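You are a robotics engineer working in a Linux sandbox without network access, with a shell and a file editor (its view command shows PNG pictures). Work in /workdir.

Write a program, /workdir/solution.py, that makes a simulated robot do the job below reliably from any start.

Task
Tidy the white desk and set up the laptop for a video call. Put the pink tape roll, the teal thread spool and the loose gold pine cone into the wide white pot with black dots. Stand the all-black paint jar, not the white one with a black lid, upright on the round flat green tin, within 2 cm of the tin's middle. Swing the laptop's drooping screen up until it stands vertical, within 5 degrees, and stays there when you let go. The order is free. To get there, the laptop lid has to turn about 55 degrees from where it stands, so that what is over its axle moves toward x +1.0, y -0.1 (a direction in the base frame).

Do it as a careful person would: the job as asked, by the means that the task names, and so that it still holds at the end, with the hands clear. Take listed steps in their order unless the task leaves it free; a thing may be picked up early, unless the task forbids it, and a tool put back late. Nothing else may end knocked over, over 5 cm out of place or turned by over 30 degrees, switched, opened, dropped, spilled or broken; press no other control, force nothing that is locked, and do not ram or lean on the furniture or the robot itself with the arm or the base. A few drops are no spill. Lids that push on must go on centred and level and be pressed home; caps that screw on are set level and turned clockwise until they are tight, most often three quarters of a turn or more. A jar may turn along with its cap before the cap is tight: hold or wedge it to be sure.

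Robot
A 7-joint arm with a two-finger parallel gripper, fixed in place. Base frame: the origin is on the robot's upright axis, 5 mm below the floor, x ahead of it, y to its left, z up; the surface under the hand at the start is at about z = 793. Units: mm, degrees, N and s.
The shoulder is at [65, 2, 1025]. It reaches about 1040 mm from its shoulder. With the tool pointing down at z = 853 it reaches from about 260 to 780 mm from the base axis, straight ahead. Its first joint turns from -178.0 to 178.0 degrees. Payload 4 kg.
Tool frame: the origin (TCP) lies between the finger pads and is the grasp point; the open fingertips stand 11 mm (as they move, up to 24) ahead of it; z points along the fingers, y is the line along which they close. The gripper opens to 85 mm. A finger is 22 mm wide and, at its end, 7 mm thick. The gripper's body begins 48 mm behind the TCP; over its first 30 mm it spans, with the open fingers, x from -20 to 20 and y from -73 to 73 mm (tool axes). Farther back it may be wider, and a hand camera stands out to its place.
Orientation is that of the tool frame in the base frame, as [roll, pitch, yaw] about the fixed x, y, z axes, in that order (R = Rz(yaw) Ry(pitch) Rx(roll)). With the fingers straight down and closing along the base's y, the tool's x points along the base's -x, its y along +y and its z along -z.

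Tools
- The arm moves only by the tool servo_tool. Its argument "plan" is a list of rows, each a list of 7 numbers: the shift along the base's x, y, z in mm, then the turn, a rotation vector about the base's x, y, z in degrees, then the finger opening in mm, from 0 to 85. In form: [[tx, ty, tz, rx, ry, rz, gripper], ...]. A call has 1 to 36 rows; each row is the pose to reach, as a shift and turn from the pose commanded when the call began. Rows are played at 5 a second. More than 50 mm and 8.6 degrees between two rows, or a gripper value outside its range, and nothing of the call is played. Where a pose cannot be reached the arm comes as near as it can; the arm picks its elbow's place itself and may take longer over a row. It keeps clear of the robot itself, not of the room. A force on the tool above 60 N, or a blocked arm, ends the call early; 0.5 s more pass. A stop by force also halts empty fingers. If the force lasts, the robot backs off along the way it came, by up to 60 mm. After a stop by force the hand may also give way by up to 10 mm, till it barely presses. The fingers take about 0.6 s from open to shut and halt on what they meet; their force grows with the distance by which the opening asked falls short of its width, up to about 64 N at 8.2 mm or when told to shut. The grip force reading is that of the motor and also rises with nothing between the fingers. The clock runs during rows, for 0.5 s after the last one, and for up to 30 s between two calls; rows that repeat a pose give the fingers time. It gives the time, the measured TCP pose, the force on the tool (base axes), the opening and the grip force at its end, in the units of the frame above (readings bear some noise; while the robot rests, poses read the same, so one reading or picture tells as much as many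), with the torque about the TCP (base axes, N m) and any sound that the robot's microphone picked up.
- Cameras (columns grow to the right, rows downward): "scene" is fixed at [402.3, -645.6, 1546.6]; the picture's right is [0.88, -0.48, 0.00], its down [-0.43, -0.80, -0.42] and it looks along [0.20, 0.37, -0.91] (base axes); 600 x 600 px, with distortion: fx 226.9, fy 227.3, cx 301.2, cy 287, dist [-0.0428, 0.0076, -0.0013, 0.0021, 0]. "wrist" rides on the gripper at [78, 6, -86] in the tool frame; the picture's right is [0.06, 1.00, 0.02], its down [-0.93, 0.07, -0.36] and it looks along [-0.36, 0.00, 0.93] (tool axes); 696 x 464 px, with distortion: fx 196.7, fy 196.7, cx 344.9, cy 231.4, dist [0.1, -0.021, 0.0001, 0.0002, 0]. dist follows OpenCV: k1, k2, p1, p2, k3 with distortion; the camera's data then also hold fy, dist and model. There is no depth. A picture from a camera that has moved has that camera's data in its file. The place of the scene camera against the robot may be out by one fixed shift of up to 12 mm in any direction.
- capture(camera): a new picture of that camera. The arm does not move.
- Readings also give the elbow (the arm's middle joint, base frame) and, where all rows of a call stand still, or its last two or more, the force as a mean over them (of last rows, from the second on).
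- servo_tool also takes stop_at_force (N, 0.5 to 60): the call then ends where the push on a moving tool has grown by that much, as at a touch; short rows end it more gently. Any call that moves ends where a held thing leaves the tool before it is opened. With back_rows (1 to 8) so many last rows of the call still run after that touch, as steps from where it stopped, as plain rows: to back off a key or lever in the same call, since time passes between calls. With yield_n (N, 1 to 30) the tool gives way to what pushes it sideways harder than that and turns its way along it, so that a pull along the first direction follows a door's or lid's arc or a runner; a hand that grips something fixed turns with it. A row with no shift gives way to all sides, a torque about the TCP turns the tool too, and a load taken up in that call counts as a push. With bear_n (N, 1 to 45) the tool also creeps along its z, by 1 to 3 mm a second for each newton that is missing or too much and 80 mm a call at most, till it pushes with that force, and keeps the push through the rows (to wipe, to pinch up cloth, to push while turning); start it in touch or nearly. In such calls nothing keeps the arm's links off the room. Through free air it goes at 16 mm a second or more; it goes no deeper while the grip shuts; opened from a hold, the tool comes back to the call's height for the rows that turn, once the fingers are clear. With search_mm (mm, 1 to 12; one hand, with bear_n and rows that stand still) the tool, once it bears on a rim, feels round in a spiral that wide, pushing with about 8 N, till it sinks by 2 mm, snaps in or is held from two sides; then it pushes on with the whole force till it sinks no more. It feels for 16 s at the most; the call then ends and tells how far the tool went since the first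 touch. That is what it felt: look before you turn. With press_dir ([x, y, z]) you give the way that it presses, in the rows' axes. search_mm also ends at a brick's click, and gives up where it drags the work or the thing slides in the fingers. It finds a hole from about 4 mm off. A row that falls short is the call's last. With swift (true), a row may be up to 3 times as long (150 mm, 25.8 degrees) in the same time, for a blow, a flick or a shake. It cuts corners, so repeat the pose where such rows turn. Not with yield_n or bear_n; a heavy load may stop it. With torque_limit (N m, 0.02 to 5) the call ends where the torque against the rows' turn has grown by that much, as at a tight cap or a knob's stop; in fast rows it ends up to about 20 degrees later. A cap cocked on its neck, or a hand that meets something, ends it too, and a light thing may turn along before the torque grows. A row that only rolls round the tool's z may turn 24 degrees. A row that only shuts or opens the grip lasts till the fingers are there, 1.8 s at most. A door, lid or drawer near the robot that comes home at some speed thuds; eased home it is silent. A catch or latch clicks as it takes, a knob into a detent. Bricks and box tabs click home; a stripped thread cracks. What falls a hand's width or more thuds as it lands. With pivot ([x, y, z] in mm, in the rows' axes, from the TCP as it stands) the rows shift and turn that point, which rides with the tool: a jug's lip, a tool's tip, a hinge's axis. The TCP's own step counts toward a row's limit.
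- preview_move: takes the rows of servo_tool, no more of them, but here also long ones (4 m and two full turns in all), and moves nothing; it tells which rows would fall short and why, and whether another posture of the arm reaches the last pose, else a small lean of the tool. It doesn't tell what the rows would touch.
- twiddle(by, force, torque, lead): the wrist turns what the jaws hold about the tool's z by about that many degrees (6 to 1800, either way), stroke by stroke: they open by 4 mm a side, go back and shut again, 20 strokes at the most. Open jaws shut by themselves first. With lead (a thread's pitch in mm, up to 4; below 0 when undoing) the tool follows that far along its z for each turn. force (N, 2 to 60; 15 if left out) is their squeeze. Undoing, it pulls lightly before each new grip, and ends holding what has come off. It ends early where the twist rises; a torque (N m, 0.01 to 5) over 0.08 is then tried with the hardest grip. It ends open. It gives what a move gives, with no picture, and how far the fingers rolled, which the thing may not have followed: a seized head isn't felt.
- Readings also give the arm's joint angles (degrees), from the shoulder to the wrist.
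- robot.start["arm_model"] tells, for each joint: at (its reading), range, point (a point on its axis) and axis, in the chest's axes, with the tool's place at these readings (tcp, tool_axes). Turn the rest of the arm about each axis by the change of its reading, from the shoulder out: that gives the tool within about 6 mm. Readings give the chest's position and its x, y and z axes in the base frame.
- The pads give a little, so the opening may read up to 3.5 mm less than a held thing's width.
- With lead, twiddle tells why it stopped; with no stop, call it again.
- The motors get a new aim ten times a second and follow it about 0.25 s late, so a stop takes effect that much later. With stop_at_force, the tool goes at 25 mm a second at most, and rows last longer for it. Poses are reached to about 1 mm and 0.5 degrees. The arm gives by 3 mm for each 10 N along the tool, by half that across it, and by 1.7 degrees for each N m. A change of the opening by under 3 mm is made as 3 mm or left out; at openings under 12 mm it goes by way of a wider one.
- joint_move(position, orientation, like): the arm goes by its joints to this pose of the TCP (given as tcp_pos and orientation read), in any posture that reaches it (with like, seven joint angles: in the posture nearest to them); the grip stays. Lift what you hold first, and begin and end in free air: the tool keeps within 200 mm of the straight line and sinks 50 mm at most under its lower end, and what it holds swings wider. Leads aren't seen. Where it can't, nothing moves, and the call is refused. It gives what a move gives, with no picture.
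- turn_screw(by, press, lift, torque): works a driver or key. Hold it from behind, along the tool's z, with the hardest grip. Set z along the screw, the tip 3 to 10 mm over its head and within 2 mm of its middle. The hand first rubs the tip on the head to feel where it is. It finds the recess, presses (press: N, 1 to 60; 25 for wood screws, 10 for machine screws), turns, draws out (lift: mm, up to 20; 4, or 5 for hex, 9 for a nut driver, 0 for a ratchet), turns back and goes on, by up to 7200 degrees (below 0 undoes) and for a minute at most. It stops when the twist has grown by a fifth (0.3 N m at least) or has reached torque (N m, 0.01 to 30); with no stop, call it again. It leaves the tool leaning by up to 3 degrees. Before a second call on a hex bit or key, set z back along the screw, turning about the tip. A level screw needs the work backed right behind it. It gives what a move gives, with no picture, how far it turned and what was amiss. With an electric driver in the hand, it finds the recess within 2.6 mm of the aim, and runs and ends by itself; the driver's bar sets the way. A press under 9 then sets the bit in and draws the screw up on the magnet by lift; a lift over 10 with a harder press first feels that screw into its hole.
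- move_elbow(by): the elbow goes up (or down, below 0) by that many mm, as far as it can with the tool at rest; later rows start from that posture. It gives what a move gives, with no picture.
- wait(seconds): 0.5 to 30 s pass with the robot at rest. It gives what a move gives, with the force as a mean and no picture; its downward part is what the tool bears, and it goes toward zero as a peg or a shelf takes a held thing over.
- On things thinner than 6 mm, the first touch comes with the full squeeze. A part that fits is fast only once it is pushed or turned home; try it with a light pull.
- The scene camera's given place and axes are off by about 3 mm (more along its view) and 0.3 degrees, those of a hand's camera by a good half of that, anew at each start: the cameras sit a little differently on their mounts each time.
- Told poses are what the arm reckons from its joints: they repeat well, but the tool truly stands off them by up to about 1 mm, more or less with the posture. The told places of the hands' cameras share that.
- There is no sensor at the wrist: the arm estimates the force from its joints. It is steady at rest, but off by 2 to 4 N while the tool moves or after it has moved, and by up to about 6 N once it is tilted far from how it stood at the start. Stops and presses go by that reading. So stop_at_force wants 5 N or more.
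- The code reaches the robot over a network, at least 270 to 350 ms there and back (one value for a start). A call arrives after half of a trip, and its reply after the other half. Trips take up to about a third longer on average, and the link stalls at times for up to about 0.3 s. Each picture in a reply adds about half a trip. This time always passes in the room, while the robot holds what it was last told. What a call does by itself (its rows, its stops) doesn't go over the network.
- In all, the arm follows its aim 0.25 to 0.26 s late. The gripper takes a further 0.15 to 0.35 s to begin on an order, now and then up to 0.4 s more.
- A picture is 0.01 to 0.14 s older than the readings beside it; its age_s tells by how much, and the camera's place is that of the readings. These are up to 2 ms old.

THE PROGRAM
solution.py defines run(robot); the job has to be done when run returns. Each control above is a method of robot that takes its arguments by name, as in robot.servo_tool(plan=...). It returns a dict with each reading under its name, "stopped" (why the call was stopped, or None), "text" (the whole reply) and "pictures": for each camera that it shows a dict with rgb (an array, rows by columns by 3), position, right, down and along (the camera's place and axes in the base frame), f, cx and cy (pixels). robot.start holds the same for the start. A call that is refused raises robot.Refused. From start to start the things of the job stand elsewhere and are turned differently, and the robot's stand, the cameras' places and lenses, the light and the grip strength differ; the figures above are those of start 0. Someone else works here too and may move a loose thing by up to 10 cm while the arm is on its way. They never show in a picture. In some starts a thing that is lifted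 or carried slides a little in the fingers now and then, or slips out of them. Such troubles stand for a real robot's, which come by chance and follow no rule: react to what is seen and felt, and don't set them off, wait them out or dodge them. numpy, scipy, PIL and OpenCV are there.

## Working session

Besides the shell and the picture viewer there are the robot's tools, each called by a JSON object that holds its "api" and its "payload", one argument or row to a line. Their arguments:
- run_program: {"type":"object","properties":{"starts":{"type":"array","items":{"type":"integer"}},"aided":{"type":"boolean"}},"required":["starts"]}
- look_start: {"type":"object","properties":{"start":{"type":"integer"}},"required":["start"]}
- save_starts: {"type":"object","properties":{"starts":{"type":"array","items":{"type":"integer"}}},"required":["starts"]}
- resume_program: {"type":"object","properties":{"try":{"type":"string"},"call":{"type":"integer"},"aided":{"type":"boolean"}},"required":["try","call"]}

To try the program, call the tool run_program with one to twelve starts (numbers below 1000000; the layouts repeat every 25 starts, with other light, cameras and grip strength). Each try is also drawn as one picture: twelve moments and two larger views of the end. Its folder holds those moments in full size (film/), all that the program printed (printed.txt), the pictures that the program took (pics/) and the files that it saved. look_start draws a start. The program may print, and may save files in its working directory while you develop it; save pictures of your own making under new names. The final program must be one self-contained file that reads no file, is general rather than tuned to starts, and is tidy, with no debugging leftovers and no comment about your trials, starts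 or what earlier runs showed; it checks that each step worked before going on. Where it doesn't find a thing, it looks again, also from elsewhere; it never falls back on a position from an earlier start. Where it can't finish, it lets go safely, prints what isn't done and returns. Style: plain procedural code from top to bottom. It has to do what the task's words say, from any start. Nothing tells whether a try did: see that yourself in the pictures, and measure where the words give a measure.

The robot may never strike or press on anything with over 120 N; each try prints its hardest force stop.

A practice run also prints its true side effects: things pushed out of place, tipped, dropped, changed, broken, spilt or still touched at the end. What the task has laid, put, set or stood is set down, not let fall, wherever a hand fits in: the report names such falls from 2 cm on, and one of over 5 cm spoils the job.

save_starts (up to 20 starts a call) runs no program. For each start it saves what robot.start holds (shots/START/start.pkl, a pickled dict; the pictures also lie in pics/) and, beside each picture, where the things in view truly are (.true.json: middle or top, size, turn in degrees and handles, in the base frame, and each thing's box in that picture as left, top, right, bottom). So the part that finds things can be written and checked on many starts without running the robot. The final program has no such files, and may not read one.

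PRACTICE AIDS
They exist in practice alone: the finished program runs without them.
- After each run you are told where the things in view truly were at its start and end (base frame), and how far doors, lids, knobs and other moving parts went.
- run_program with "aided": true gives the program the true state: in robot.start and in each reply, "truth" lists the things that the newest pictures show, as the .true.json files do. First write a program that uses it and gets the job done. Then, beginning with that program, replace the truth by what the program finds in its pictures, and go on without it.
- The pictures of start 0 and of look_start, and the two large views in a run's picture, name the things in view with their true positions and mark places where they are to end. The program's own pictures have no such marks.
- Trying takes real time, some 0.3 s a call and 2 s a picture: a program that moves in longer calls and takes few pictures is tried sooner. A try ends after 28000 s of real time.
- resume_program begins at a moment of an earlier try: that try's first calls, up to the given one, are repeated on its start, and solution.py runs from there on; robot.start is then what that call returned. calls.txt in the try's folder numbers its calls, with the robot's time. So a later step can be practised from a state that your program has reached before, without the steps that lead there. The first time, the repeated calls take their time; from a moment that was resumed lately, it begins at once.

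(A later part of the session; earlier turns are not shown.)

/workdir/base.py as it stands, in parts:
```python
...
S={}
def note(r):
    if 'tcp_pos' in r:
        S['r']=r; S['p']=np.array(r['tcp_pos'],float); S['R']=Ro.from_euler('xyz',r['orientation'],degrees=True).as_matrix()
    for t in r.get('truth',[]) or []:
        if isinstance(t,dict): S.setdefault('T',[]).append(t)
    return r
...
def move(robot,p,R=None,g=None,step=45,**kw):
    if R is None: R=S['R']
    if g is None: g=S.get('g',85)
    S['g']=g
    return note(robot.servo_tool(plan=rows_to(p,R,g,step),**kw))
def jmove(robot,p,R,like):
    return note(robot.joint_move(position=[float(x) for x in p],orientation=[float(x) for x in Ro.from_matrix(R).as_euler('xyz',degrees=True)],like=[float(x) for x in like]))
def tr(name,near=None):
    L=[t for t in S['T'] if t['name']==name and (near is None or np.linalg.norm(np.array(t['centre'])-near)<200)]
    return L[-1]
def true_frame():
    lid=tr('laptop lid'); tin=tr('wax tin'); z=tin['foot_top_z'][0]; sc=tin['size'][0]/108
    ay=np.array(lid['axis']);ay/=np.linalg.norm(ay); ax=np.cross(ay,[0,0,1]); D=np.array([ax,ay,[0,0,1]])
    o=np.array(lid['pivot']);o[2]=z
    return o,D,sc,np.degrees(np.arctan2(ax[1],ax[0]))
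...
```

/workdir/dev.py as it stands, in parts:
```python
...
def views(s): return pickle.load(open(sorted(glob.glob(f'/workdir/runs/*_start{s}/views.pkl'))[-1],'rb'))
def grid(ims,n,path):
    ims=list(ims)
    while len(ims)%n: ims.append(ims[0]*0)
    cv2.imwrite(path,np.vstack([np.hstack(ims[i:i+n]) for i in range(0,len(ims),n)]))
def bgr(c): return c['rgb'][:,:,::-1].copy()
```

{"api": "run_program", "payload": {
  "starts": [25,6],
  "aided": true
}}

```text
start 25: the program ran to its end; ended at 50 s after 28 calls; force stops 0; side effects: laptop was pushed out of place; laptop is still touched; picture: runs/010_start25/film.png
truly, at the start (base frame, mm): paper tape roll middle [416.0, 48.0, 801.0], turned 151.0 degrees; polka dot pot middle [432.0, -683.0, 858.0], turned 84.0 degrees; thread spool middle [372.0, 181.0, 822.0], turned 11.0 degrees; pine cone middle [494.0, 121.0, 826.0], turned 2.0 degrees; chalk paint pot middle [444.0, 203.0, 832.0], turned 153.0 degrees; wax tin middle [546.0, 240.0, 817.0], turned -107.0 degrees; laptop lid middle [636.0, -223.0, 974.0], turned to 35.0 degrees (shut 0.0, open 125.0); chalk paint pot middle [656.0, 146.0, 832.0], turned -91.0 degrees
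truly, at the end (base frame, mm): paper tape roll middle [416.0, 48.0, 801.0], turned 151.0 degrees; polka dot pot middle [432.0, -683.0, 858.0], turned 84.0 degrees; thread spool middle [372.0, 181.0, 822.0], turned 11.0 degrees; pine cone middle [494.0, 121.0, 826.0], turned 2.0 degrees; chalk paint pot middle [444.0, 203.0, 832.0], turned 153.0 degrees; laptop lid middle [827.0, -240.0, 966.0], turned to 49.5 degrees (shut 0.0, open 125.0); laptop middle [736.0, -233.0, 870.0], turned -95.0 degrees; laptop riser middle [591.0, -219.0, 831.0], turned -95.0 degrees; bead jar middle [801.0, 38.0, 865.0], turned -74.0 degrees; note slip middle [400.0, -228.0, 793.0], its own corners [[355.0, -165.0, 793.0], [362.0, -296.0, 793.0], [446.0, -291.0, 793.0], [439.0, -160.0, 793.0]], 100% lying open; bead jar middle [515.0, -506.0, 844.0], turned -146.0 degrees; note slip middle [403.0, -81.0, 793.0], its own corners [[362.0, -15.0, 793.0], [360.0, -146.0, 793.0], [444.0, -147.0, 793.0], [446.0, -16.0, 793.0]], 100% lying open; note slip middle [398.0, -375.0, 793.0], its own corners [[348.0, -315.0, 793.0], [364.0, -445.0, 793.0], [447.0, -435.0, 793.0], [431.0, -305.0, 793.0]], 100% lying open; arm lamp cord middle [933.0, 35.0, 819.0]; chalk paint pot middle [656.0, 146.0, 832.0], turned -91.0 degrees; paint brush middle [707.0, -615.0, 926.0], turned -89.0 degrees
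truly, parts that move: laptop lid turns from 0 (shut) to 125 (open) degrees: 35 at the start, 35 to 49.7 on the way, 49.5 at the end; laptop power key slides from 0 (shut) to 3 (open) mm: -0 at the start, -0 to -0 on the way, -0 at the end
-176.    -2.4   -5.6] lid 38.0 slid [ 7.7 -7.3  0. ] F [-9.4 10.4 30. ] T -1.98 [-30  27   2 110 -47  18 155]  15.7
2 th 65.0 tip [-175.8    2.2   -5.4] lid 41.4 slid [12.8 -7.9  0. ] F [-11.7  -0.7  34. ] T -3.22 [-18  30  15 101 -34  32 142]  17.4
3 th 71.7 tip [-178.6    2.9   -5.3] lid 45.4 slid [12.8 -7.9  0. ] F [-19.7   1.   31.5] T -4.42 [-13  32  21  93 -28  42 132]  19.2
4 th 83.4 tip [-203.3   -7.7   -4.2] lid 49.7 slid [44.2 -0.   0. ] F [-1.6  0.7  3.3] T 0.08 [-10  40  25  77 -21  61 123] stopped in row 4: the arm was blocked (hand on something outside); the commanded 21.5
5 th 88.7 tip [-217.   -15.9    1.8] lid 49.3 slid [67.  3. -2.] F [ 1.1 -0.4  0.9] T 0.16 [-11  45  25  66 -18  71 119] stopped in row 4: the arm was blocked (hand on something outside); the commanded 23.6
back th 45.8 tip [-118.2    2.7    9.9] lid 49.4 slid [65.   2.8  0. ] F [-0.9 -0.3  0.3] T -0.00 [-39  36 -20 101 -50   4 161]  27.8
88.99588441286437
bear th 43.6 tip [-89.2   0.2  -5.4] lid 49.4 slid [65.   2.8  0. ] F [-9.5  0.7 27. ] T 0.09 [-42  43 -26  97 -47  -1 161]  32.1
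0 th 47.8 tip [-89.1   0.3  -5.6] lid 49.3 slid [65.   2.8  0. ] F [-16.7   4.1  39. ] T -0.07 [-31  40  -9  93 -47  11 155]  33.8
1 th 51.5 tip [-89.5  -0.1  -1.9] lid 49.3 slid [70.   3.3 -4. ] F [-12.7   4.3  37.1] T -0.68 [-23  40   3  88 -44  20 147]  35.5
2 th 53.5 tip [-89.8  -0.1   0.7] lid 49.4 slid [76.1  1.8 -7. ] F [-9.2  0.1  0.8] T -0.94 [-20  41   7  85 -41  24 142] stopped in row 4: the arm was blocked; the commanded pose is now the measured on 37.7
3 th 57.7 tip [-89.8   1.7   7.8] lid 49.4 slid [ 81.3   0.3 -15. ] F [-8.1  1.8 25.5] T -0.72 [-16  43  13  78 -36  33 134]  39.3
4 th 61.1 tip [-93.2   2.2  10.1] lid 49.4 slid [ 91.4  -0.8 -19. ] F [-1.7  1.4  1.7] T -0.60 [-14  46  16  72 -33  39 129] stopped in row 4: the arm was blocked; the commanded pose is now the measured on 41.6
5 th 65.7 tip [-86.7   2.9  34.5] lid 49.4 slid [ 90.5  -1.9 -50. ] F [ 5.1 -1.3 14.1] T -0.31 [-13  49  19  64 -29  48 124]  43.3
6 th 69.7 tip [-80.6   2.2  49.3] lid 49.5 slid [ 90.3   1.1 -83. ] F [12.3  0.  22.3] T -0.15 [-12  54  20  57 -28  54 120]  45.0
7 th 74.0 tip [-86.    1.8  48.6] lid 49.4 slid [ 97.3   0.7 -83. ] F [2.5 0.3 1.2] T -0.19 [-13  58  21  47 -25  63 116] stopped in row 4: the arm was blocked (hand on something outside); the commanded 47.2
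out th 45.8 tip [-185.1    2.8   80. ] lid 49.5 slid [121.4   0.9 -61. ] F [ 3.7 -1.2  6.2] T 0.45 [-40  35 -20 102 -52   5 163]  50.0

start 6: the program ran to its end; ended at 52 s after 28 calls; force stops 0; side effects: laptop was pushed out of place; picture: runs/010_start6/film.png
truly, at the start (base frame, mm): paper tape roll middle [400.0, 7.0, 789.0], turned -127.0 degrees; polka dot pot middle [404.0, -703.0, 847.0], turned -171.0 degrees; thread spool middle [550.0, 107.0, 810.0], turned 3.0 degrees; pine cone middle [475.0, 50.0, 815.0], turned -154.0 degrees; chalk paint pot middle [407.0, 192.0, 820.0], turned 67.0 degrees; wax tin middle [552.0, 198.0, 805.0], turned -5.0 degrees; laptop lid middle [631.0, -256.0, 963.0], turned to 35.0 degrees (shut 0.0, open 125.0)
truly, at the end (base frame, mm): paper tape roll middle [400.0, 7.0, 789.0], turned -127.0 degrees; polka dot pot middle [404.0, -703.0, 847.0], turned -171.0 degrees; thread spool middle [550.0, 107.0, 810.0], turned 3.0 degrees; pine cone middle [475.0, 50.0, 815.0], turned -154.0 degrees; chalk paint pot middle [407.0, 192.0, 820.0], turned 67.0 degrees; wax tin middle [552.0, 198.0, 805.0], turned -5.0 degrees; laptop lid middle [891.0, -336.0, 933.0], turned to 49.0 degrees (shut 0.0, open 125.0); laptop riser middle [601.0, -250.0, 820.0], turned -101.0 degrees; laptop middle [805.0, -320.0, 837.0], turned -101.0 degrees; laptop power key middle [675.0, -482.0, 884.0], slid to -0.0 (shut 0.0, open 3.0); note slip middle [396.0, -237.0, 782.0], its own corners [[357.0, -170.0, 781.0], [351.0, -300.0, 781.0], [435.0, -304.0, 782.0], [441.0, -174.0, 782.0]], 100% lying open; bead jar middle [814.0, 1.0, 853.0], turned -79.0 degrees; note slip middle [379.0, -382.0, 782.0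], its own corners [[336.0, -318.0, 781.0], [339.0, -448.0, 782.0], [422.0, -446.0, 781.0], [419.0, -316.0, 782.0]], 100% lying open; bead jar middle [468.0, -536.0, 833.0], turned -146.0 degrees; note slip middle [413.0, -92.0, 782.0], its own corners [[379.0, -22.0, 781.0], [364.0, -152.0, 781.0], [447.0, -161.0, 782.0], [462.0, -32.0, 781.0]], 100% lying open; paint brush middle [578.0, -636.0, 913.0], turned -85.0 degrees
truly, parts that move: laptop lid turns from 0 (shut) to 125 (open) degrees: 35 at the start, 35 to 49.3 on the way, 49 at the end; laptop power key slides from 0 (shut) to 3 (open) mm: -0 at the start, -0 to -0 on the way, -0 at the end
 17.2
1 th 58.0 tip [-174.1    4.3   -6.4] lid 37.8 slid [  9.9 -20.6   0. ] F [-11.5 -10.   28.9] T -1.64 [-28  29   6 108 -48  18 156]  18.8
2 th 65.1 tip [-175.7   10.8   -6.3] lid 41.0 slid [ 16.4 -17.3   0. ] F [-8.6 -2.8 36.1] T -3.03 [-17  32  19 100 -37  31 142]  20.4
3 th 71.8 tip [-179.4   11.4   -6. ] lid 45.2 slid [ 17.4 -17.1   0. ] F [-6.1 -4.8 30.9] T -4.33 [-12  35  26  93 -31  42 131]  22.1
4 th 79.6 tip [-190.9   16.9   -5.9] lid 48.7 slid [ 27.4 -16.3   0. ] F [-7.2 -1.7 29.8] T -4.32 [-10  39  28  83 -26  54 125]  23.7
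5 th 87.7 tip [-218.5   19.6   -5.4] lid 49.2 slid [ 59.2 -17.6   0. ] F [-10.7   0.7  26.1] T -4.45 [-11  45  29  70 -23  68 120]  25.3
back th 44.7 tip [-197.    30.1   42.1] lid 49.2 slid [141.9 -47.2 -37. ] F [ 2.4 -0.4 10.2] T -0.32 [-48  41 -26 100 -56  -1 170]  29.7
89.63356874886065
bear th 43.2 tip [-198.5   26.8   37.2] lid 49.2 slid [174.2 -46.3 -40. ] F [ 1.1  0.  34.2] T 0.36 [-47  45 -26  95 -47  -2 162]  34.1
0 th 48.3 tip [-194.1   24.4   73.1] lid 49.1 slid [174.  -45.3 -71. ] F [ 3.8 -0.1  5. ] T 0.05 [-32  41  -4  90 -47  13 152] stopped in row 4: the arm was blocked (hand on something outside); the commanded 36.3
1 th 51.1 tip [-196.8   17.    67.9] lid 49.1 slid [183.2 -39.6 -73. ] F [ 3.6  0.7 20.6] T -0.23 [-27  43   4  85 -44  19 146]  37.9
2 th 54.5 tip [-202.4   10.4   69.3] lid 49.1 slid [194.4 -34.4 -77. ] F [-0.8 -0.7  0.3] T -0.29 [-22  44  10  80 -39  26 138] stopped in row 4: the arm was blocked (hand on something outside); the commanded 40.0
3 th 58.3 tip [-208.9    9.2   70.1] lid 49.1 slid [205.2 -32.5 -80. ] F [-5.   2.4 23.4] T -0.21 [-20  47  15  74 -36  34 132]  41.7
4 th 62.4 tip [-205.3    9.3   68.2] lid 49.1 slid [205.2 -32.5 -80. ] F [-1.9 -0.4  1.5] T -0.27 [-18  49  18  67 -32  42 127] stopped in row 4: the arm was blocked (hand on something outside); the commanded 43.8
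5 th 65.6 tip [-201.1    7.9   66.6] lid 49.1 slid [205.2 -32.5 -80. ] F [-3.6  0.4 23.9] T -0.09 [-18  52  20  61 -30  48 123]  45.5
6 th 69.8 tip [-198.8    7.7   65.6] lid 49.1 slid [205.2 -32.5 -80. ] F [-9.  -0.3 36.6] T -0.32 [-18  55  22  52 -28  57 119]  47.1
7 th 75.1 tip [-198.1    7.5   65.3] lid 49.0 slid [205.2 -32.5 -80. ] F [-4.   0.2  1.9] T -0.54 [-19  60  22  39 -25  69 115] stopped in row 4: the arm was blocked (hand on something outside); the commanded 49.2
out th 44.9 tip [-274.4   16.2   95.8] lid 49.0 slid [205.2 -32.5 -80. ] F [ 0.1  0.  -1.7] T -0.36 [-49  38 -26 102 -51   0 164]  52.1
```

```bash
cd /workdir; head -9 runs/010_start25/printed.txt | cut -c1-200; python3 -c "
import cv2,glob,numpy as np
f=sorted(glob.glob('runs/010_start6/pics/*scene.png'))[1:]
print(f)
cv2.imwrite('v/a.png',np.hstack([cv2.resize(cv2.imread(x)[50:400,150:500],None,fx=1.7,fy=1.7) for x in f]))"
```

```text
[ 0.9 -0.   0.5]
pre th 75.2 tip [-300.4    1.2   56.7] lid 35.0 slid [0. 0. 0.] F [ 0.6 -1.2  0.1] T 0.07 [-11  14  27 107 -19  48 133]  5.5
in th 47.8 tip [-169.7   -0.9    6.2] lid 35.0 slid [0. 0. 0.] F [-0.1  0.1 -1.2] T -0.07 [-64  33 -43 118 -57  -3 176]  8.4
bear th 46.9 tip [-169.5   -0.1   -5.6] lid 35.0 slid [0. 0. 0.] F [-7.4  2.1 29.3] T -0.01 [-68  37 -48 119 -50  -9 173]  12.2
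0 th 52.1 tip [-172.    -3.1   -5.4] lid 35.2 slid [ 3.6 -6.7  0. ] F [-7.1 12.9 30.4] T -3.52 [-46  29 -19 114 -60   8 174]  14.0
1 th 57.2 tip [-176.    -2.4   -5.6] lid 38.0 slid [ 7.7 -7.3  0. ] F [-9.4 10.4 30. ] T -1.98 [-30  27   2 110 -47  18 155]  15.7
2 th 65.0 tip [-175.8    2.2   -5.4] lid 41.4 slid [12.8 -7.9  0. ] F [-11.7  -0.7  34. ] T -3.22 [-18  30  15 101 -34  32 142]  17.4
3 th 71.7 tip [-178.6    2.9   -5.3] lid 45.4 slid [12.8 -7.9  0. ] F [-19.7   1.   31.5] T -4.42 [-13  32  21  93 -28  42 132]  19.2
4 th 83.4 tip [-203.3   -7.7   -4.2] lid 49.7 slid [44.2 -0.   0. ] F [-1.6  0.7  3.3] T 0.08 [-10  40  25  77 -21  61 123] stopped in row 4: the arm was blocked (hand on something outside); the comma
['runs/010_start6/pics/006_scene.png', 'runs/010_start6/pics/017_scene.png', 'runs/010_start6/pics/035_scene.png']
```

View /workdir/v/a.png

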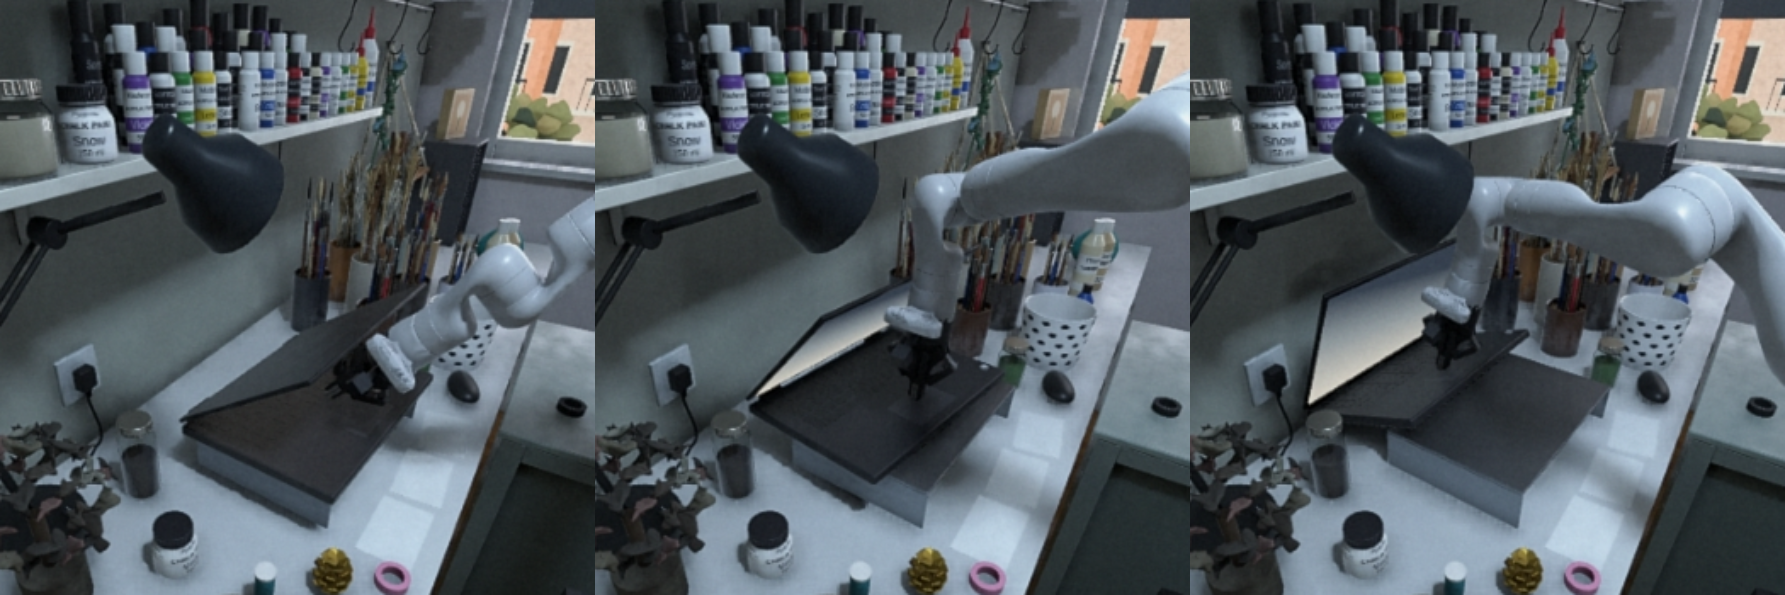

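```bash
cd /workdir; cat >> base.py <<'E'
def Hd(D,th,roll=0,yaw=0):
    # tool pitched th below level, pointing at the lid; roll 0: camera to the left, roll 90: camera on top
    t=np.radians(th); z=np.array([np.cos(t),0,-np.sin(t)]); x=np.array([0,1.,0]); R=np.c_[x,np.cross(z,x),z]
    return D.T@Ro.from_euler('z',yaw,degrees=True).as_matrix()@R@Ro.from_euler('z',roll,degrees=True).as_matrix()
E
cat base.py > solution.py; cat >> solution.py <<'E'
def run(robot):
    r=note(robot.start)
    o,D,sc,yaw=true_frame(); piv0=piv=np.array(tr('laptop lid')['pivot'])
    def at(rb,h,R,pt): return piv+np.array([-rb,0,-3+h])@D-R@pt
    def st(n,pt):
        t=tr('laptop lid'); z=D@S['R'][:,2]; tip=D@(S['p']+S['R']@pt-t['pivot'])
        print(n,'th %.1f'%np.degrees(np.arctan2(-z[2],z[0])),tip,'gap',S['r']['finger_gap'],S['r']['grip_force'],'sl',(D@(t['pivot']-piv0))[0].round(),'F',D@S['r']['ft_force'],np.round(S['r']['joint angles']).astype(int)[3:6],(S['r']['stopped'] or '')[:50])
    jmove(robot,np.array([460,-200,1180])@D,Hd(D,65),[-yaw+20,0,0,85,0,65,110])
    R=Hd(D,55); pt=[0,-50,11]
    move(robot,at(340,60,R,pt),R,85); move(robot,at(265,8,R,pt),R,85,step=15); st('free',pt); robot.capture(camera='wrist')
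    for h in(-2,-6,-10,-15): move(robot,at(265,h,R,pt),R,85,step=2); st(h,pt)
    robot.capture(camera='wrist')
    move(robot,at(280,40,R,pt),R,85)
    R=Hd(D,20); pt=[0,-64,-57]
    move(robot,at(280,40,R,pt),R,0,step=15); move(robot,at(260,8,R,pt),R,0,step=5); st('free',pt)
    for rb,h in((260,-2),(260,-5),(275,-5),(280,-5),(262,-5),(255,-5)): move(robot,at(rb,h,R,pt),R,0,step=2); st((rb,h),pt)
    move(robot,at(300,60,R,pt),R,0)
    R=Hd(D,90,90); pt=[100,0,-100]; move(robot,at(240,280,R,pt),R,0); st('free',pt)
    pt=[88,0,-82]; move(robot,at(275,40,R,pt),R,0);  move(robot,at(275,-5,R,pt)+[0,0,0],R,0,step=3,stop_at_force=6); st('cam',pt); print(S['p'][2]-o[2])
E
```

```text
(no output)
```

{"api": "run_program", "payload": {
  "starts": [5],
  "aided": true
}}

```text
start 5: the program ran to its end; ended at 51 s after 22 calls; force stops 0; side effects: desk slip is still touched; picture: runs/011_start5/film.png
truly, at the start (base frame, mm): paper tape roll middle [620.0, 110.0, 814.0], turned 5.0 degrees; polka dot pot middle [587.0, -611.0, 873.0], turned 164.0 degrees; thread spool middle [440.0, 202.0, 836.0], turned 146.0 degrees; pine cone middle [519.0, 187.0, 841.0], turned 34.0 degrees; chalk paint pot middle [430.0, 281.0, 846.0], turned 97.0 degrees; wax tin middle [597.0, 316.0, 831.0], turned -69.0 degrees; laptop lid middle [733.0, -153.0, 992.0], turned to 35.0 degrees (shut 0.0, open 125.0); note slip middle [482.0, -28.0, 807.0], its own corners [[435.0, 36.0, 807.0], [444.0, -98.0, 807.0], [529.0, -92.0, 807.0], [520.0, 41.0, 807.0]], 100% lying open
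truly, at the end (base frame, mm): paper tape roll middle [620.0, 110.0, 814.0], turned 5.0 degrees; polka dot pot middle [587.0, -611.0, 873.0], turned 164.0 degrees; thread spool middle [440.0, 202.0, 836.0], turned 146.0 degrees; pine cone middle [519.0, 187.0, 841.0], turned 34.0 degrees; chalk paint pot middle [430.0, 281.0, 846.0], turned 97.0 degrees; wax tin middle [597.0, 316.0, 831.0], turned -69.0 degrees; laptop lid middle [737.0, -153.0, 997.0], turned to 37.4 degrees (shut 0.0, open 125.0); note slip middle [492.0, -177.0, 807.0], its own corners [[441.0, -117.0, 807.0], [459.0, -250.0, 807.0], [544.0, -238.0, 807.0], [525.0, -105.0, 807.0]], 100% lying open; note slip middle [482.0, -28.0, 807.0], its own corners [[435.0, 36.0, 807.0], [444.0, -98.0, 807.0], [529.0, -92.0, 807.0], [520.0, 41.0, 807.0]], 100% lying open; note slip middle [502.0, -327.0, 807.0], its own corners [[447.0, -271.0, 807.0], [474.0, -401.0, 807.0], [558.0, -384.0, 807.0], [530.0, -253.0, 807.0]], 100% lying open; laptop riser middle [703.0, -153.0, 846.0], turned -90.0 degrees; laptop middle [707.0, -153.0, 895.0], turned -90.0 degrees; computer mouse middle [489.0, -471.0, 825.0], turned -82.0 degrees; bead jar middle [622.0, -464.0, 857.0], turned -104.0 degrees; paper tape roll middle [317.0, -468.0, 868.0], turned -86.0 degrees; chalk paint pot middle [720.0, 224.0, 846.0], turned -86.0 degrees
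truly, parts that move: laptop lid turns from 0 (shut) to 125 (open) degrees: 35 at the start, 35 to 37.4 on the way, 37.4 at the end; laptop power key slides from 0 (shut) to 3 (open) mm: -0 at the start, -0 to -0 on the way, -0 at the end
free th 54.7 [-264.6    0.1    4.2] gap 85.3 0.1 sl 0.0 F [0.7 1.3 1.4] [106 -51  24] 
-2 th 55.2 [-265.5   -0.2   -4.9] gap 85.3 0.1 sl 0.0 F [1.6 2.  2.3] [107 -51  23] 
-6 th 55.4 [-266.4   -0.    -6.7] gap 85.7 2.0 sl 0.0 F [-0.7  1.2  5.9] [107 -51  23] 
-10 th 55.0 [-265.1   -0.1  -12.2] gap 85.7 0.8 sl 0.0 F [-0.6  1.8  7.3] [107 -53  22] 
-15 th 54.8 [-266.4   -0.8  -14.1] gap 85.3 0.1 sl 0.0 F [-5.3  1.6 14.1] [108 -54  21] 
free th 19.9 [-260.9    0.1    5.7] gap 0.0 48.4 sl 1.0 F [4.8 2.5 3.5] [123  -6 -42] 
(260, -2) th 19.9 [-260.6   -0.1   -6.3] gap 0.0 49.0 sl 1.0 F [4.4 2.5 3.3] [124  -5 -44] 
(260, -5) th 20.1 [-261.    -0.3   -7.7] gap 0.0 49.0 sl 1.0 F [5.3 2.5 3.7] [123  -5 -43] 
(275, -5) th 19.9 [-276.1   -0.5   -7.9] gap 0.0 49.1 sl 1.0 F [5.  3.2 1.6] [126  -3 -45] 
(280, -5) th 19.9 [-281.2    0.3   -8. ] gap 0.0 49.4 sl 1.0 F [4.8 1.8 2.9] [127  -3 -45] 
(262, -5) th 20.1 [-262.6   -0.2   -7.7] gap 0.0 49.0 sl 1.0 F [4.9 1.2 3.9] [124  -4 -43] 
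(255, -5) th 20.0 [-256.4    0.2   -8.2] gap 0.0 49.0 sl 1.0 F [5.3 0.3 4.5] [123  -4 -44] 
free th 89.8 [-240.3    0.5  278. ] gap 0.0 49.1 sl 1.0 F [-0.3  0.6 -0.8] [  69 -139  -99] 
cam th 90.0 [-275.6    0.3    4.3] gap 0.0 49.2 sl 1.0 F [0.2 1.5 1.6] [ 101 -122  -66] stopped in row 13: the force on the tool changed b
25.299999999999955
```

```bash
cd /workdir && ls -la && cat base.py && cat cam.py && cat dev.py && ls runs
```

```text
total 72
drwxr-xr-x  7 agent agent 4096 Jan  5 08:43 .
drwxr-xr-x 22 root  root  4096 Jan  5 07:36 ..
-rw-r--r--  1 agent agent 2820 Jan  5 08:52 base.py
-rw-r--r--  1 agent agent  726 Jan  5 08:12 cam.py
-rw-r--r--  1 agent agent 1620 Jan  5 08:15 dev.py
-rw-r--r--  1 agent agent  411 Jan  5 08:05 mont.py
drwxr-xr-x  2 agent agent 4096 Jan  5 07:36 pics
drwxr-xr-x 28 agent agent 4096 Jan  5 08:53 runs
drwxr-xr-x 42 agent agent 4096 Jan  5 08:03 shots
-rw-r--r--  1 agent agent 4264 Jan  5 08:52 solution.py
drwxr-xr-x  3 agent agent 4096 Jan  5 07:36 start0
-rw-r--r--  1 agent agent 1024 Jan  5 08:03 summ.py
-rw-r--r--  1 agent agent 1537 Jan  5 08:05 summ2.py
-rw-r--r--  1 agent agent 1059 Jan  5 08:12 t1.py
-rw-r--r--  1 agent agent 1160 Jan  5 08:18 t2.py
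-rw-r--r--  1 agent agent  711 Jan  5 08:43 t3.py
drwxr-xr-x  2 agent agent 4096 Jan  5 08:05 v
import numpy as np, cv2, pickle, time
from scipy.spatial.transform import Rotation as Ro
np.set_printoptions(suppress=True,precision=1,linewidth=200)
S={}
def note(r):
    if 'tcp_pos' in r:
        S['r']=r; S['p']=np.array(r['tcp_pos'],float); S['R']=Ro.from_euler('xyz',r['orientation'],degrees=True).as_matrix()
    for t in r.get('truth',[]) or []:
        if isinstance(t,dict): S.setdefault('T',[]).append(t)
    return r
def toolR(heading,tilt=0,side=0):
    # heading: direction (deg) in which the tool's x (camera) points; tilt>0 lifts the camera side
    return (Ro.from_euler('z',heading,degrees=True)*Ro.from_euler('x',180,degrees=True)*Ro.from_euler('y',tilt,degrees=True)*Ro.from_euler('x',side,degrees=True)).as_matrix()
def rows_to(p,R,g,step=45,turn=8):
    d=np.array(p,float)-S['p']; rv=Ro.from_matrix(R@S['R'].T).as_rotvec(degrees=True)
    n=int(max(1,np.ceil(np.linalg.norm(d)/step),np.ceil(np.linalg.norm(rv)/turn)))
    return [[*map(float,d*k/n),*map(float,rv*k/n),float(g)] for k in range(1,n+1)]
def move(robot,p,R=None,g=None,step=45,**kw):
    if R is None: R=S['R']
    if g is None: g=S.get('g',85)
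    S['g']=g
    return note(robot.servo_tool(plan=rows_to(p,R,g,step),**kw))
def jmove(robot,p,R,like):
    return note(robot.joint_move(position=[float(x) for x in p],orientation=[float(x) for x in Ro.from_matrix(R).as_euler('xyz',degrees=True)],like=[float(x) for x in like]))
def tr(name,near=None):
    L=[t for t in S['T'] if t['name']==name and (near is None or np.linalg.norm(np.array(t['centre'])-near)<200)]
    return L[-1]
def true_frame():
    lid=tr('laptop lid'); tin=tr('wax tin'); z=tin['foot_top_z'][0]; sc=tin['size'][0]/108
    ay=np.array(lid['axis']);ay/=np.linalg.norm(ay); ax=np.cross(ay,[0,0,1]); D=np.array([ax,ay,[0,0,1]])
    o=np.array(lid['pivot']);o[2]=z
    return o,D,sc,np.degrees(np.arctan2(ax[1],ax[0]))
def pr(n):
    r=S['r']; print(n,r['tcp_pos'],r['ft_force'],r['finger_gap'],r['grip_force'],np.round(r['joint angles']).astype(int),(r['stopped'] or '')[:60],r.get('sound',''))
def lidinfo():
    t=tr('laptop lid'); print('     ',t['centre'],t['pivot'],t['now'],[(u['centre'],u['tilt']) for u in S['r']['truth'] if u['name'] in('laptop','laptop riser')])
def path(robot,poses,**kw):
    rows=[[*map(float,np.array(p)-S['p']),*map(float,Ro.from_matrix(R@S['R'].T).as_rotvec(degrees=True)),float(g)] for p,R,g in poses]
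    S['g']=poses[-1][2]
    return note(robot.servo_tool(plan=rows,**kw))
def Hd(D,th,roll=0,yaw=0):
    # tool pitched th below level, pointing at the lid; roll 0: camera to the left, roll 90: camera on top
    t=np.radians(th); z=np.array([np.cos(t),0,-np.sin(t)]); x=np.array([0,1.,0]); R=np.c_[x,np.cross(z,x),z]
    return D.T@Ro.from_euler('z',yaw,degrees=True).as_matrix()@R@Ro.from_euler('z',roll,degrees=True).as_matrix()
import numpy as np, cv2
def project(c,P):
    P=np.asarray(P,float); q=(P-c['position'])@np.array([c['right'],c['down'],c['along']]).T
    x,y=q[...,0]/q[...,2],q[...,1]/q[...,2]; k1,k2,p1,p2,k3=c['dist']; r=x*x+y*y; g=1+r*(k1+r*(k2+r*k3))
    return np.stack([c['f']*(x*g+2*p1*x*y+p2*(r+2*x*x))+c['cx'],c['fy']*(y*g+p1*(r+2*y*y)+2*p2*x*y)+c['cy']],-1)
def rays(c,uv):
    uv=np.asarray(uv,float); K=np.array([[c['f'],0,c['cx']],[0,c['fy'],c['cy']],[0,0,1]])
    n=cv2.undistortPointsIter(uv.reshape(-1,1,2),K,np.array(c['dist'],float),None,None,(3,30,1e-6)).reshape(-1,2)
    d=np.c_[n,np.ones(len(n))]@np.array([c['right'],c['down'],c['along']]); d/=np.linalg.norm(d,axis=1)[:,None]
    return d.reshape(uv.shape[:-1]+(3,))
import json,pickle,numpy as np,cv2
from cam import *
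np.set_printoptions(suppress=True,precision=1,linewidth=200)
def truth(s):
    L=[]
    for k in (s%25,s%25+25):
      if k>39: continue
      for c in('scene','wrist'):
        for t in json.load(open(f'/workdir/shots/{k}/pics/000_{c}.true.json'))['things']:
            if not any(t['name']==u['name'] and np.linalg.norm(np.subtract(t['centre'],u['centre']))<5 for u in L): L.append(t)
    return L
def frame(L):
    lid=[t for t in L if t['name']=='laptop lid'][0]; tin=[t for t in L if t['name']=='wax tin'][0]
    z=tin['foot_top_z'][0]; pot=[t for t in L if t['name']=='polka dot pot'][0]
    sc=(sum(pot['size'])+sum(tin['size']))/(157+154+132+108*2+48)
    ay=np.array(lid['axis']);ay/=np.linalg.norm(ay); ax=np.cross(ay,[0,0,1]); R=np.array([ax,ay,[0,0,1]])
    o=np.array(lid['pivot']);o[2]=z
    return o,R,sc
def start(s): return pickle.load(open(f'/workdir/shots/{s}/start.pkl','rb'))
def tri(obs):
    A=np.zeros((3,3));b=np.zeros(3);Ls=[]
    for s,uv in obs.items():
        c=start(s)['pictures']['scene'];o,R,sc=frame(truth(s))
        d=R@rays(c,uv);p=R@(c['position']-o)/sc;M=np.eye(3)-np.outer(d,d);A+=M;b+=M@p;Ls.append((M,p))
    x=np.linalg.solve(A,b);return x,np.array([np.linalg.norm(M@(x-p)) for M,p in Ls])
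import glob
def views(s): return pickle.load(open(sorted(glob.glob(f'/workdir/runs/*_start{s}/views.pkl'))[-1],'rb'))
def grid(ims,n,path):
    ims=list(ims)
    while len(ims)%n: ims.append(ims[0]*0)
    cv2.imwrite(path,np.vstack([np.hstack(ims[i:i+n]) for i in range(0,len(ims),n)]))
def bgr(c): return c['rgb'][:,:,::-1].copy()
003_start2
004_start26
005_start100
005_start103
006_start100
006_start110
007_start100
007_start5
007_start8
008_start0
008_start100
008_start25
008_start50
009_start1
009_start10
009_start100
009_start2
009_start25
009_start3
009_start4
009_start6
009_start7
009_start9
010_start25
010_start6
011_start5
```

View /workdir/start0/pics/000_scene.png

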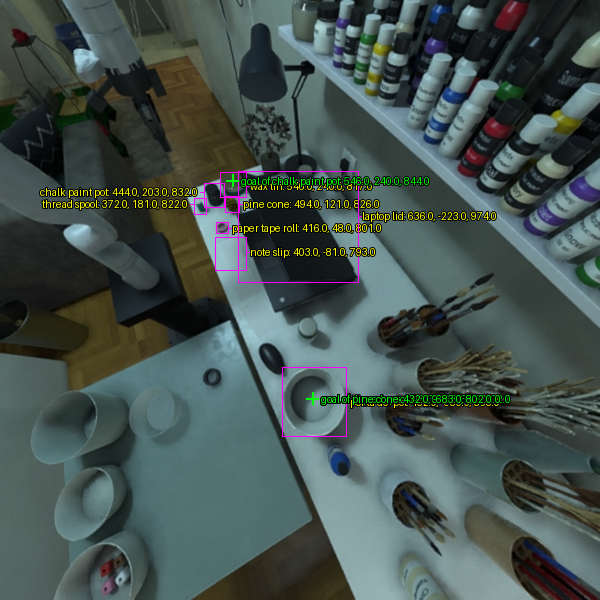

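```bash
cd /workdir && cat solution.py | tail -n 30 && ls v && python3 -c "
from dev import *
V=views(100)
print(V.keys())
print(V['mid'].keys())
grid([bgr(V[k]) for k in ['mid','right','pot','left','near1','near2']],2,'v/a.png')
"
```

```text
    r=S['r']; print(n,r['tcp_pos'],r['ft_force'],r['finger_gap'],r['grip_force'],np.round(r['joint angles']).astype(int),(r['stopped'] or '')[:60],r.get('sound',''))
def lidinfo():
    t=tr('laptop lid'); print('     ',t['centre'],t['pivot'],t['now'],[(u['centre'],u['tilt']) for u in S['r']['truth'] if u['name'] in('laptop','laptop riser')])
def path(robot,poses,**kw):
    rows=[[*map(float,np.array(p)-S['p']),*map(float,Ro.from_matrix(R@S['R'].T).as_rotvec(degrees=True)),float(g)] for p,R,g in poses]
    S['g']=poses[-1][2]
    return note(robot.servo_tool(plan=rows,**kw))
def Hd(D,th,roll=0,yaw=0):
    # tool pitched th below level, pointing at the lid; roll 0: camera to the left, roll 90: camera on top
    t=np.radians(th); z=np.array([np.cos(t),0,-np.sin(t)]); x=np.array([0,1.,0]); R=np.c_[x,np.cross(z,x),z]
    return D.T@Ro.from_euler('z',yaw,degrees=True).as_matrix()@R@Ro.from_euler('z',roll,degrees=True).as_matrix()
def run(robot):
    r=note(robot.start)
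    o,D,sc,yaw=true_frame(); piv0=piv=np.array(tr('laptop lid')['pivot'])
    def at(rb,h,R,pt): return piv+np.array([-rb,0,-3+h])@D-R@pt
    def st(n,pt):
        t=tr('laptop lid'); z=D@S['R'][:,2]; tip=D@(S['p']+S['R']@pt-t['pivot'])
        print(n,'th %.1f'%np.degrees(np.arctan2(-z[2],z[0])),tip,'gap',S['r']['finger_gap'],S['r']['grip_force'],'sl',(D@(t['pivot']-piv0))[0].round(),'F',D@S['r']['ft_force'],np.round(S['r']['joint angles']).astype(int)[3:6],(S['r']['stopped'] or '')[:50])
    jmove(robot,np.array([460,-200,1180])@D,Hd(D,65),[-yaw+20,0,0,85,0,65,110])
    R=Hd(D,55); pt=[0,-50,11]
    move(robot,at(340,60,R,pt),R,85); move(robot,at(265,8,R,pt),R,85,step=15); st('free',pt); robot.capture(camera='wrist')
    for h in(-2,-6,-10,-15): move(robot,at(265,h,R,pt),R,85,step=2); st(h,pt)
    robot.capture(camera='wrist')
    move(robot,at(280,40,R,pt),R,85)
    R=Hd(D,20); pt=[0,-64,-57]
    move(robot,at(280,40,R,pt),R,0,step=15); move(robot,at(260,8,R,pt),R,0,step=5); st('free',pt)
    for rb,h in((260,-2),(260,-5),(275,-5),(280,-5),(262,-5),(255,-5)): move(robot,at(rb,h,R,pt),R,0,step=2); st((rb,h),pt)
    move(robot,at(300,60,R,pt),R,0)
    R=Hd(D,90,90); pt=[100,0,-100]; move(robot,at(240,280,R,pt),R,0); st('free',pt)
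    pt=[88,0,-82]; move(robot,at(275,40,R,pt),R,0);  move(robot,at(275,-5,R,pt)+[0,0,0],R,0,step=3,stop_at_force=6); st('cam',pt); print(S['p'][2]-o[2])
a.png
b.png
dict_keys(['start', 'scene', 'mid', 'right', 'pot', 'left', 'near1', 'near2', 'truth'])
dict_keys(['position', 'right', 'down', 'along', 'f', 'cx', 'cy', 'fy', 'dist', 'model', 'age_s', 'rgb', 'tcp', 'R'])
```

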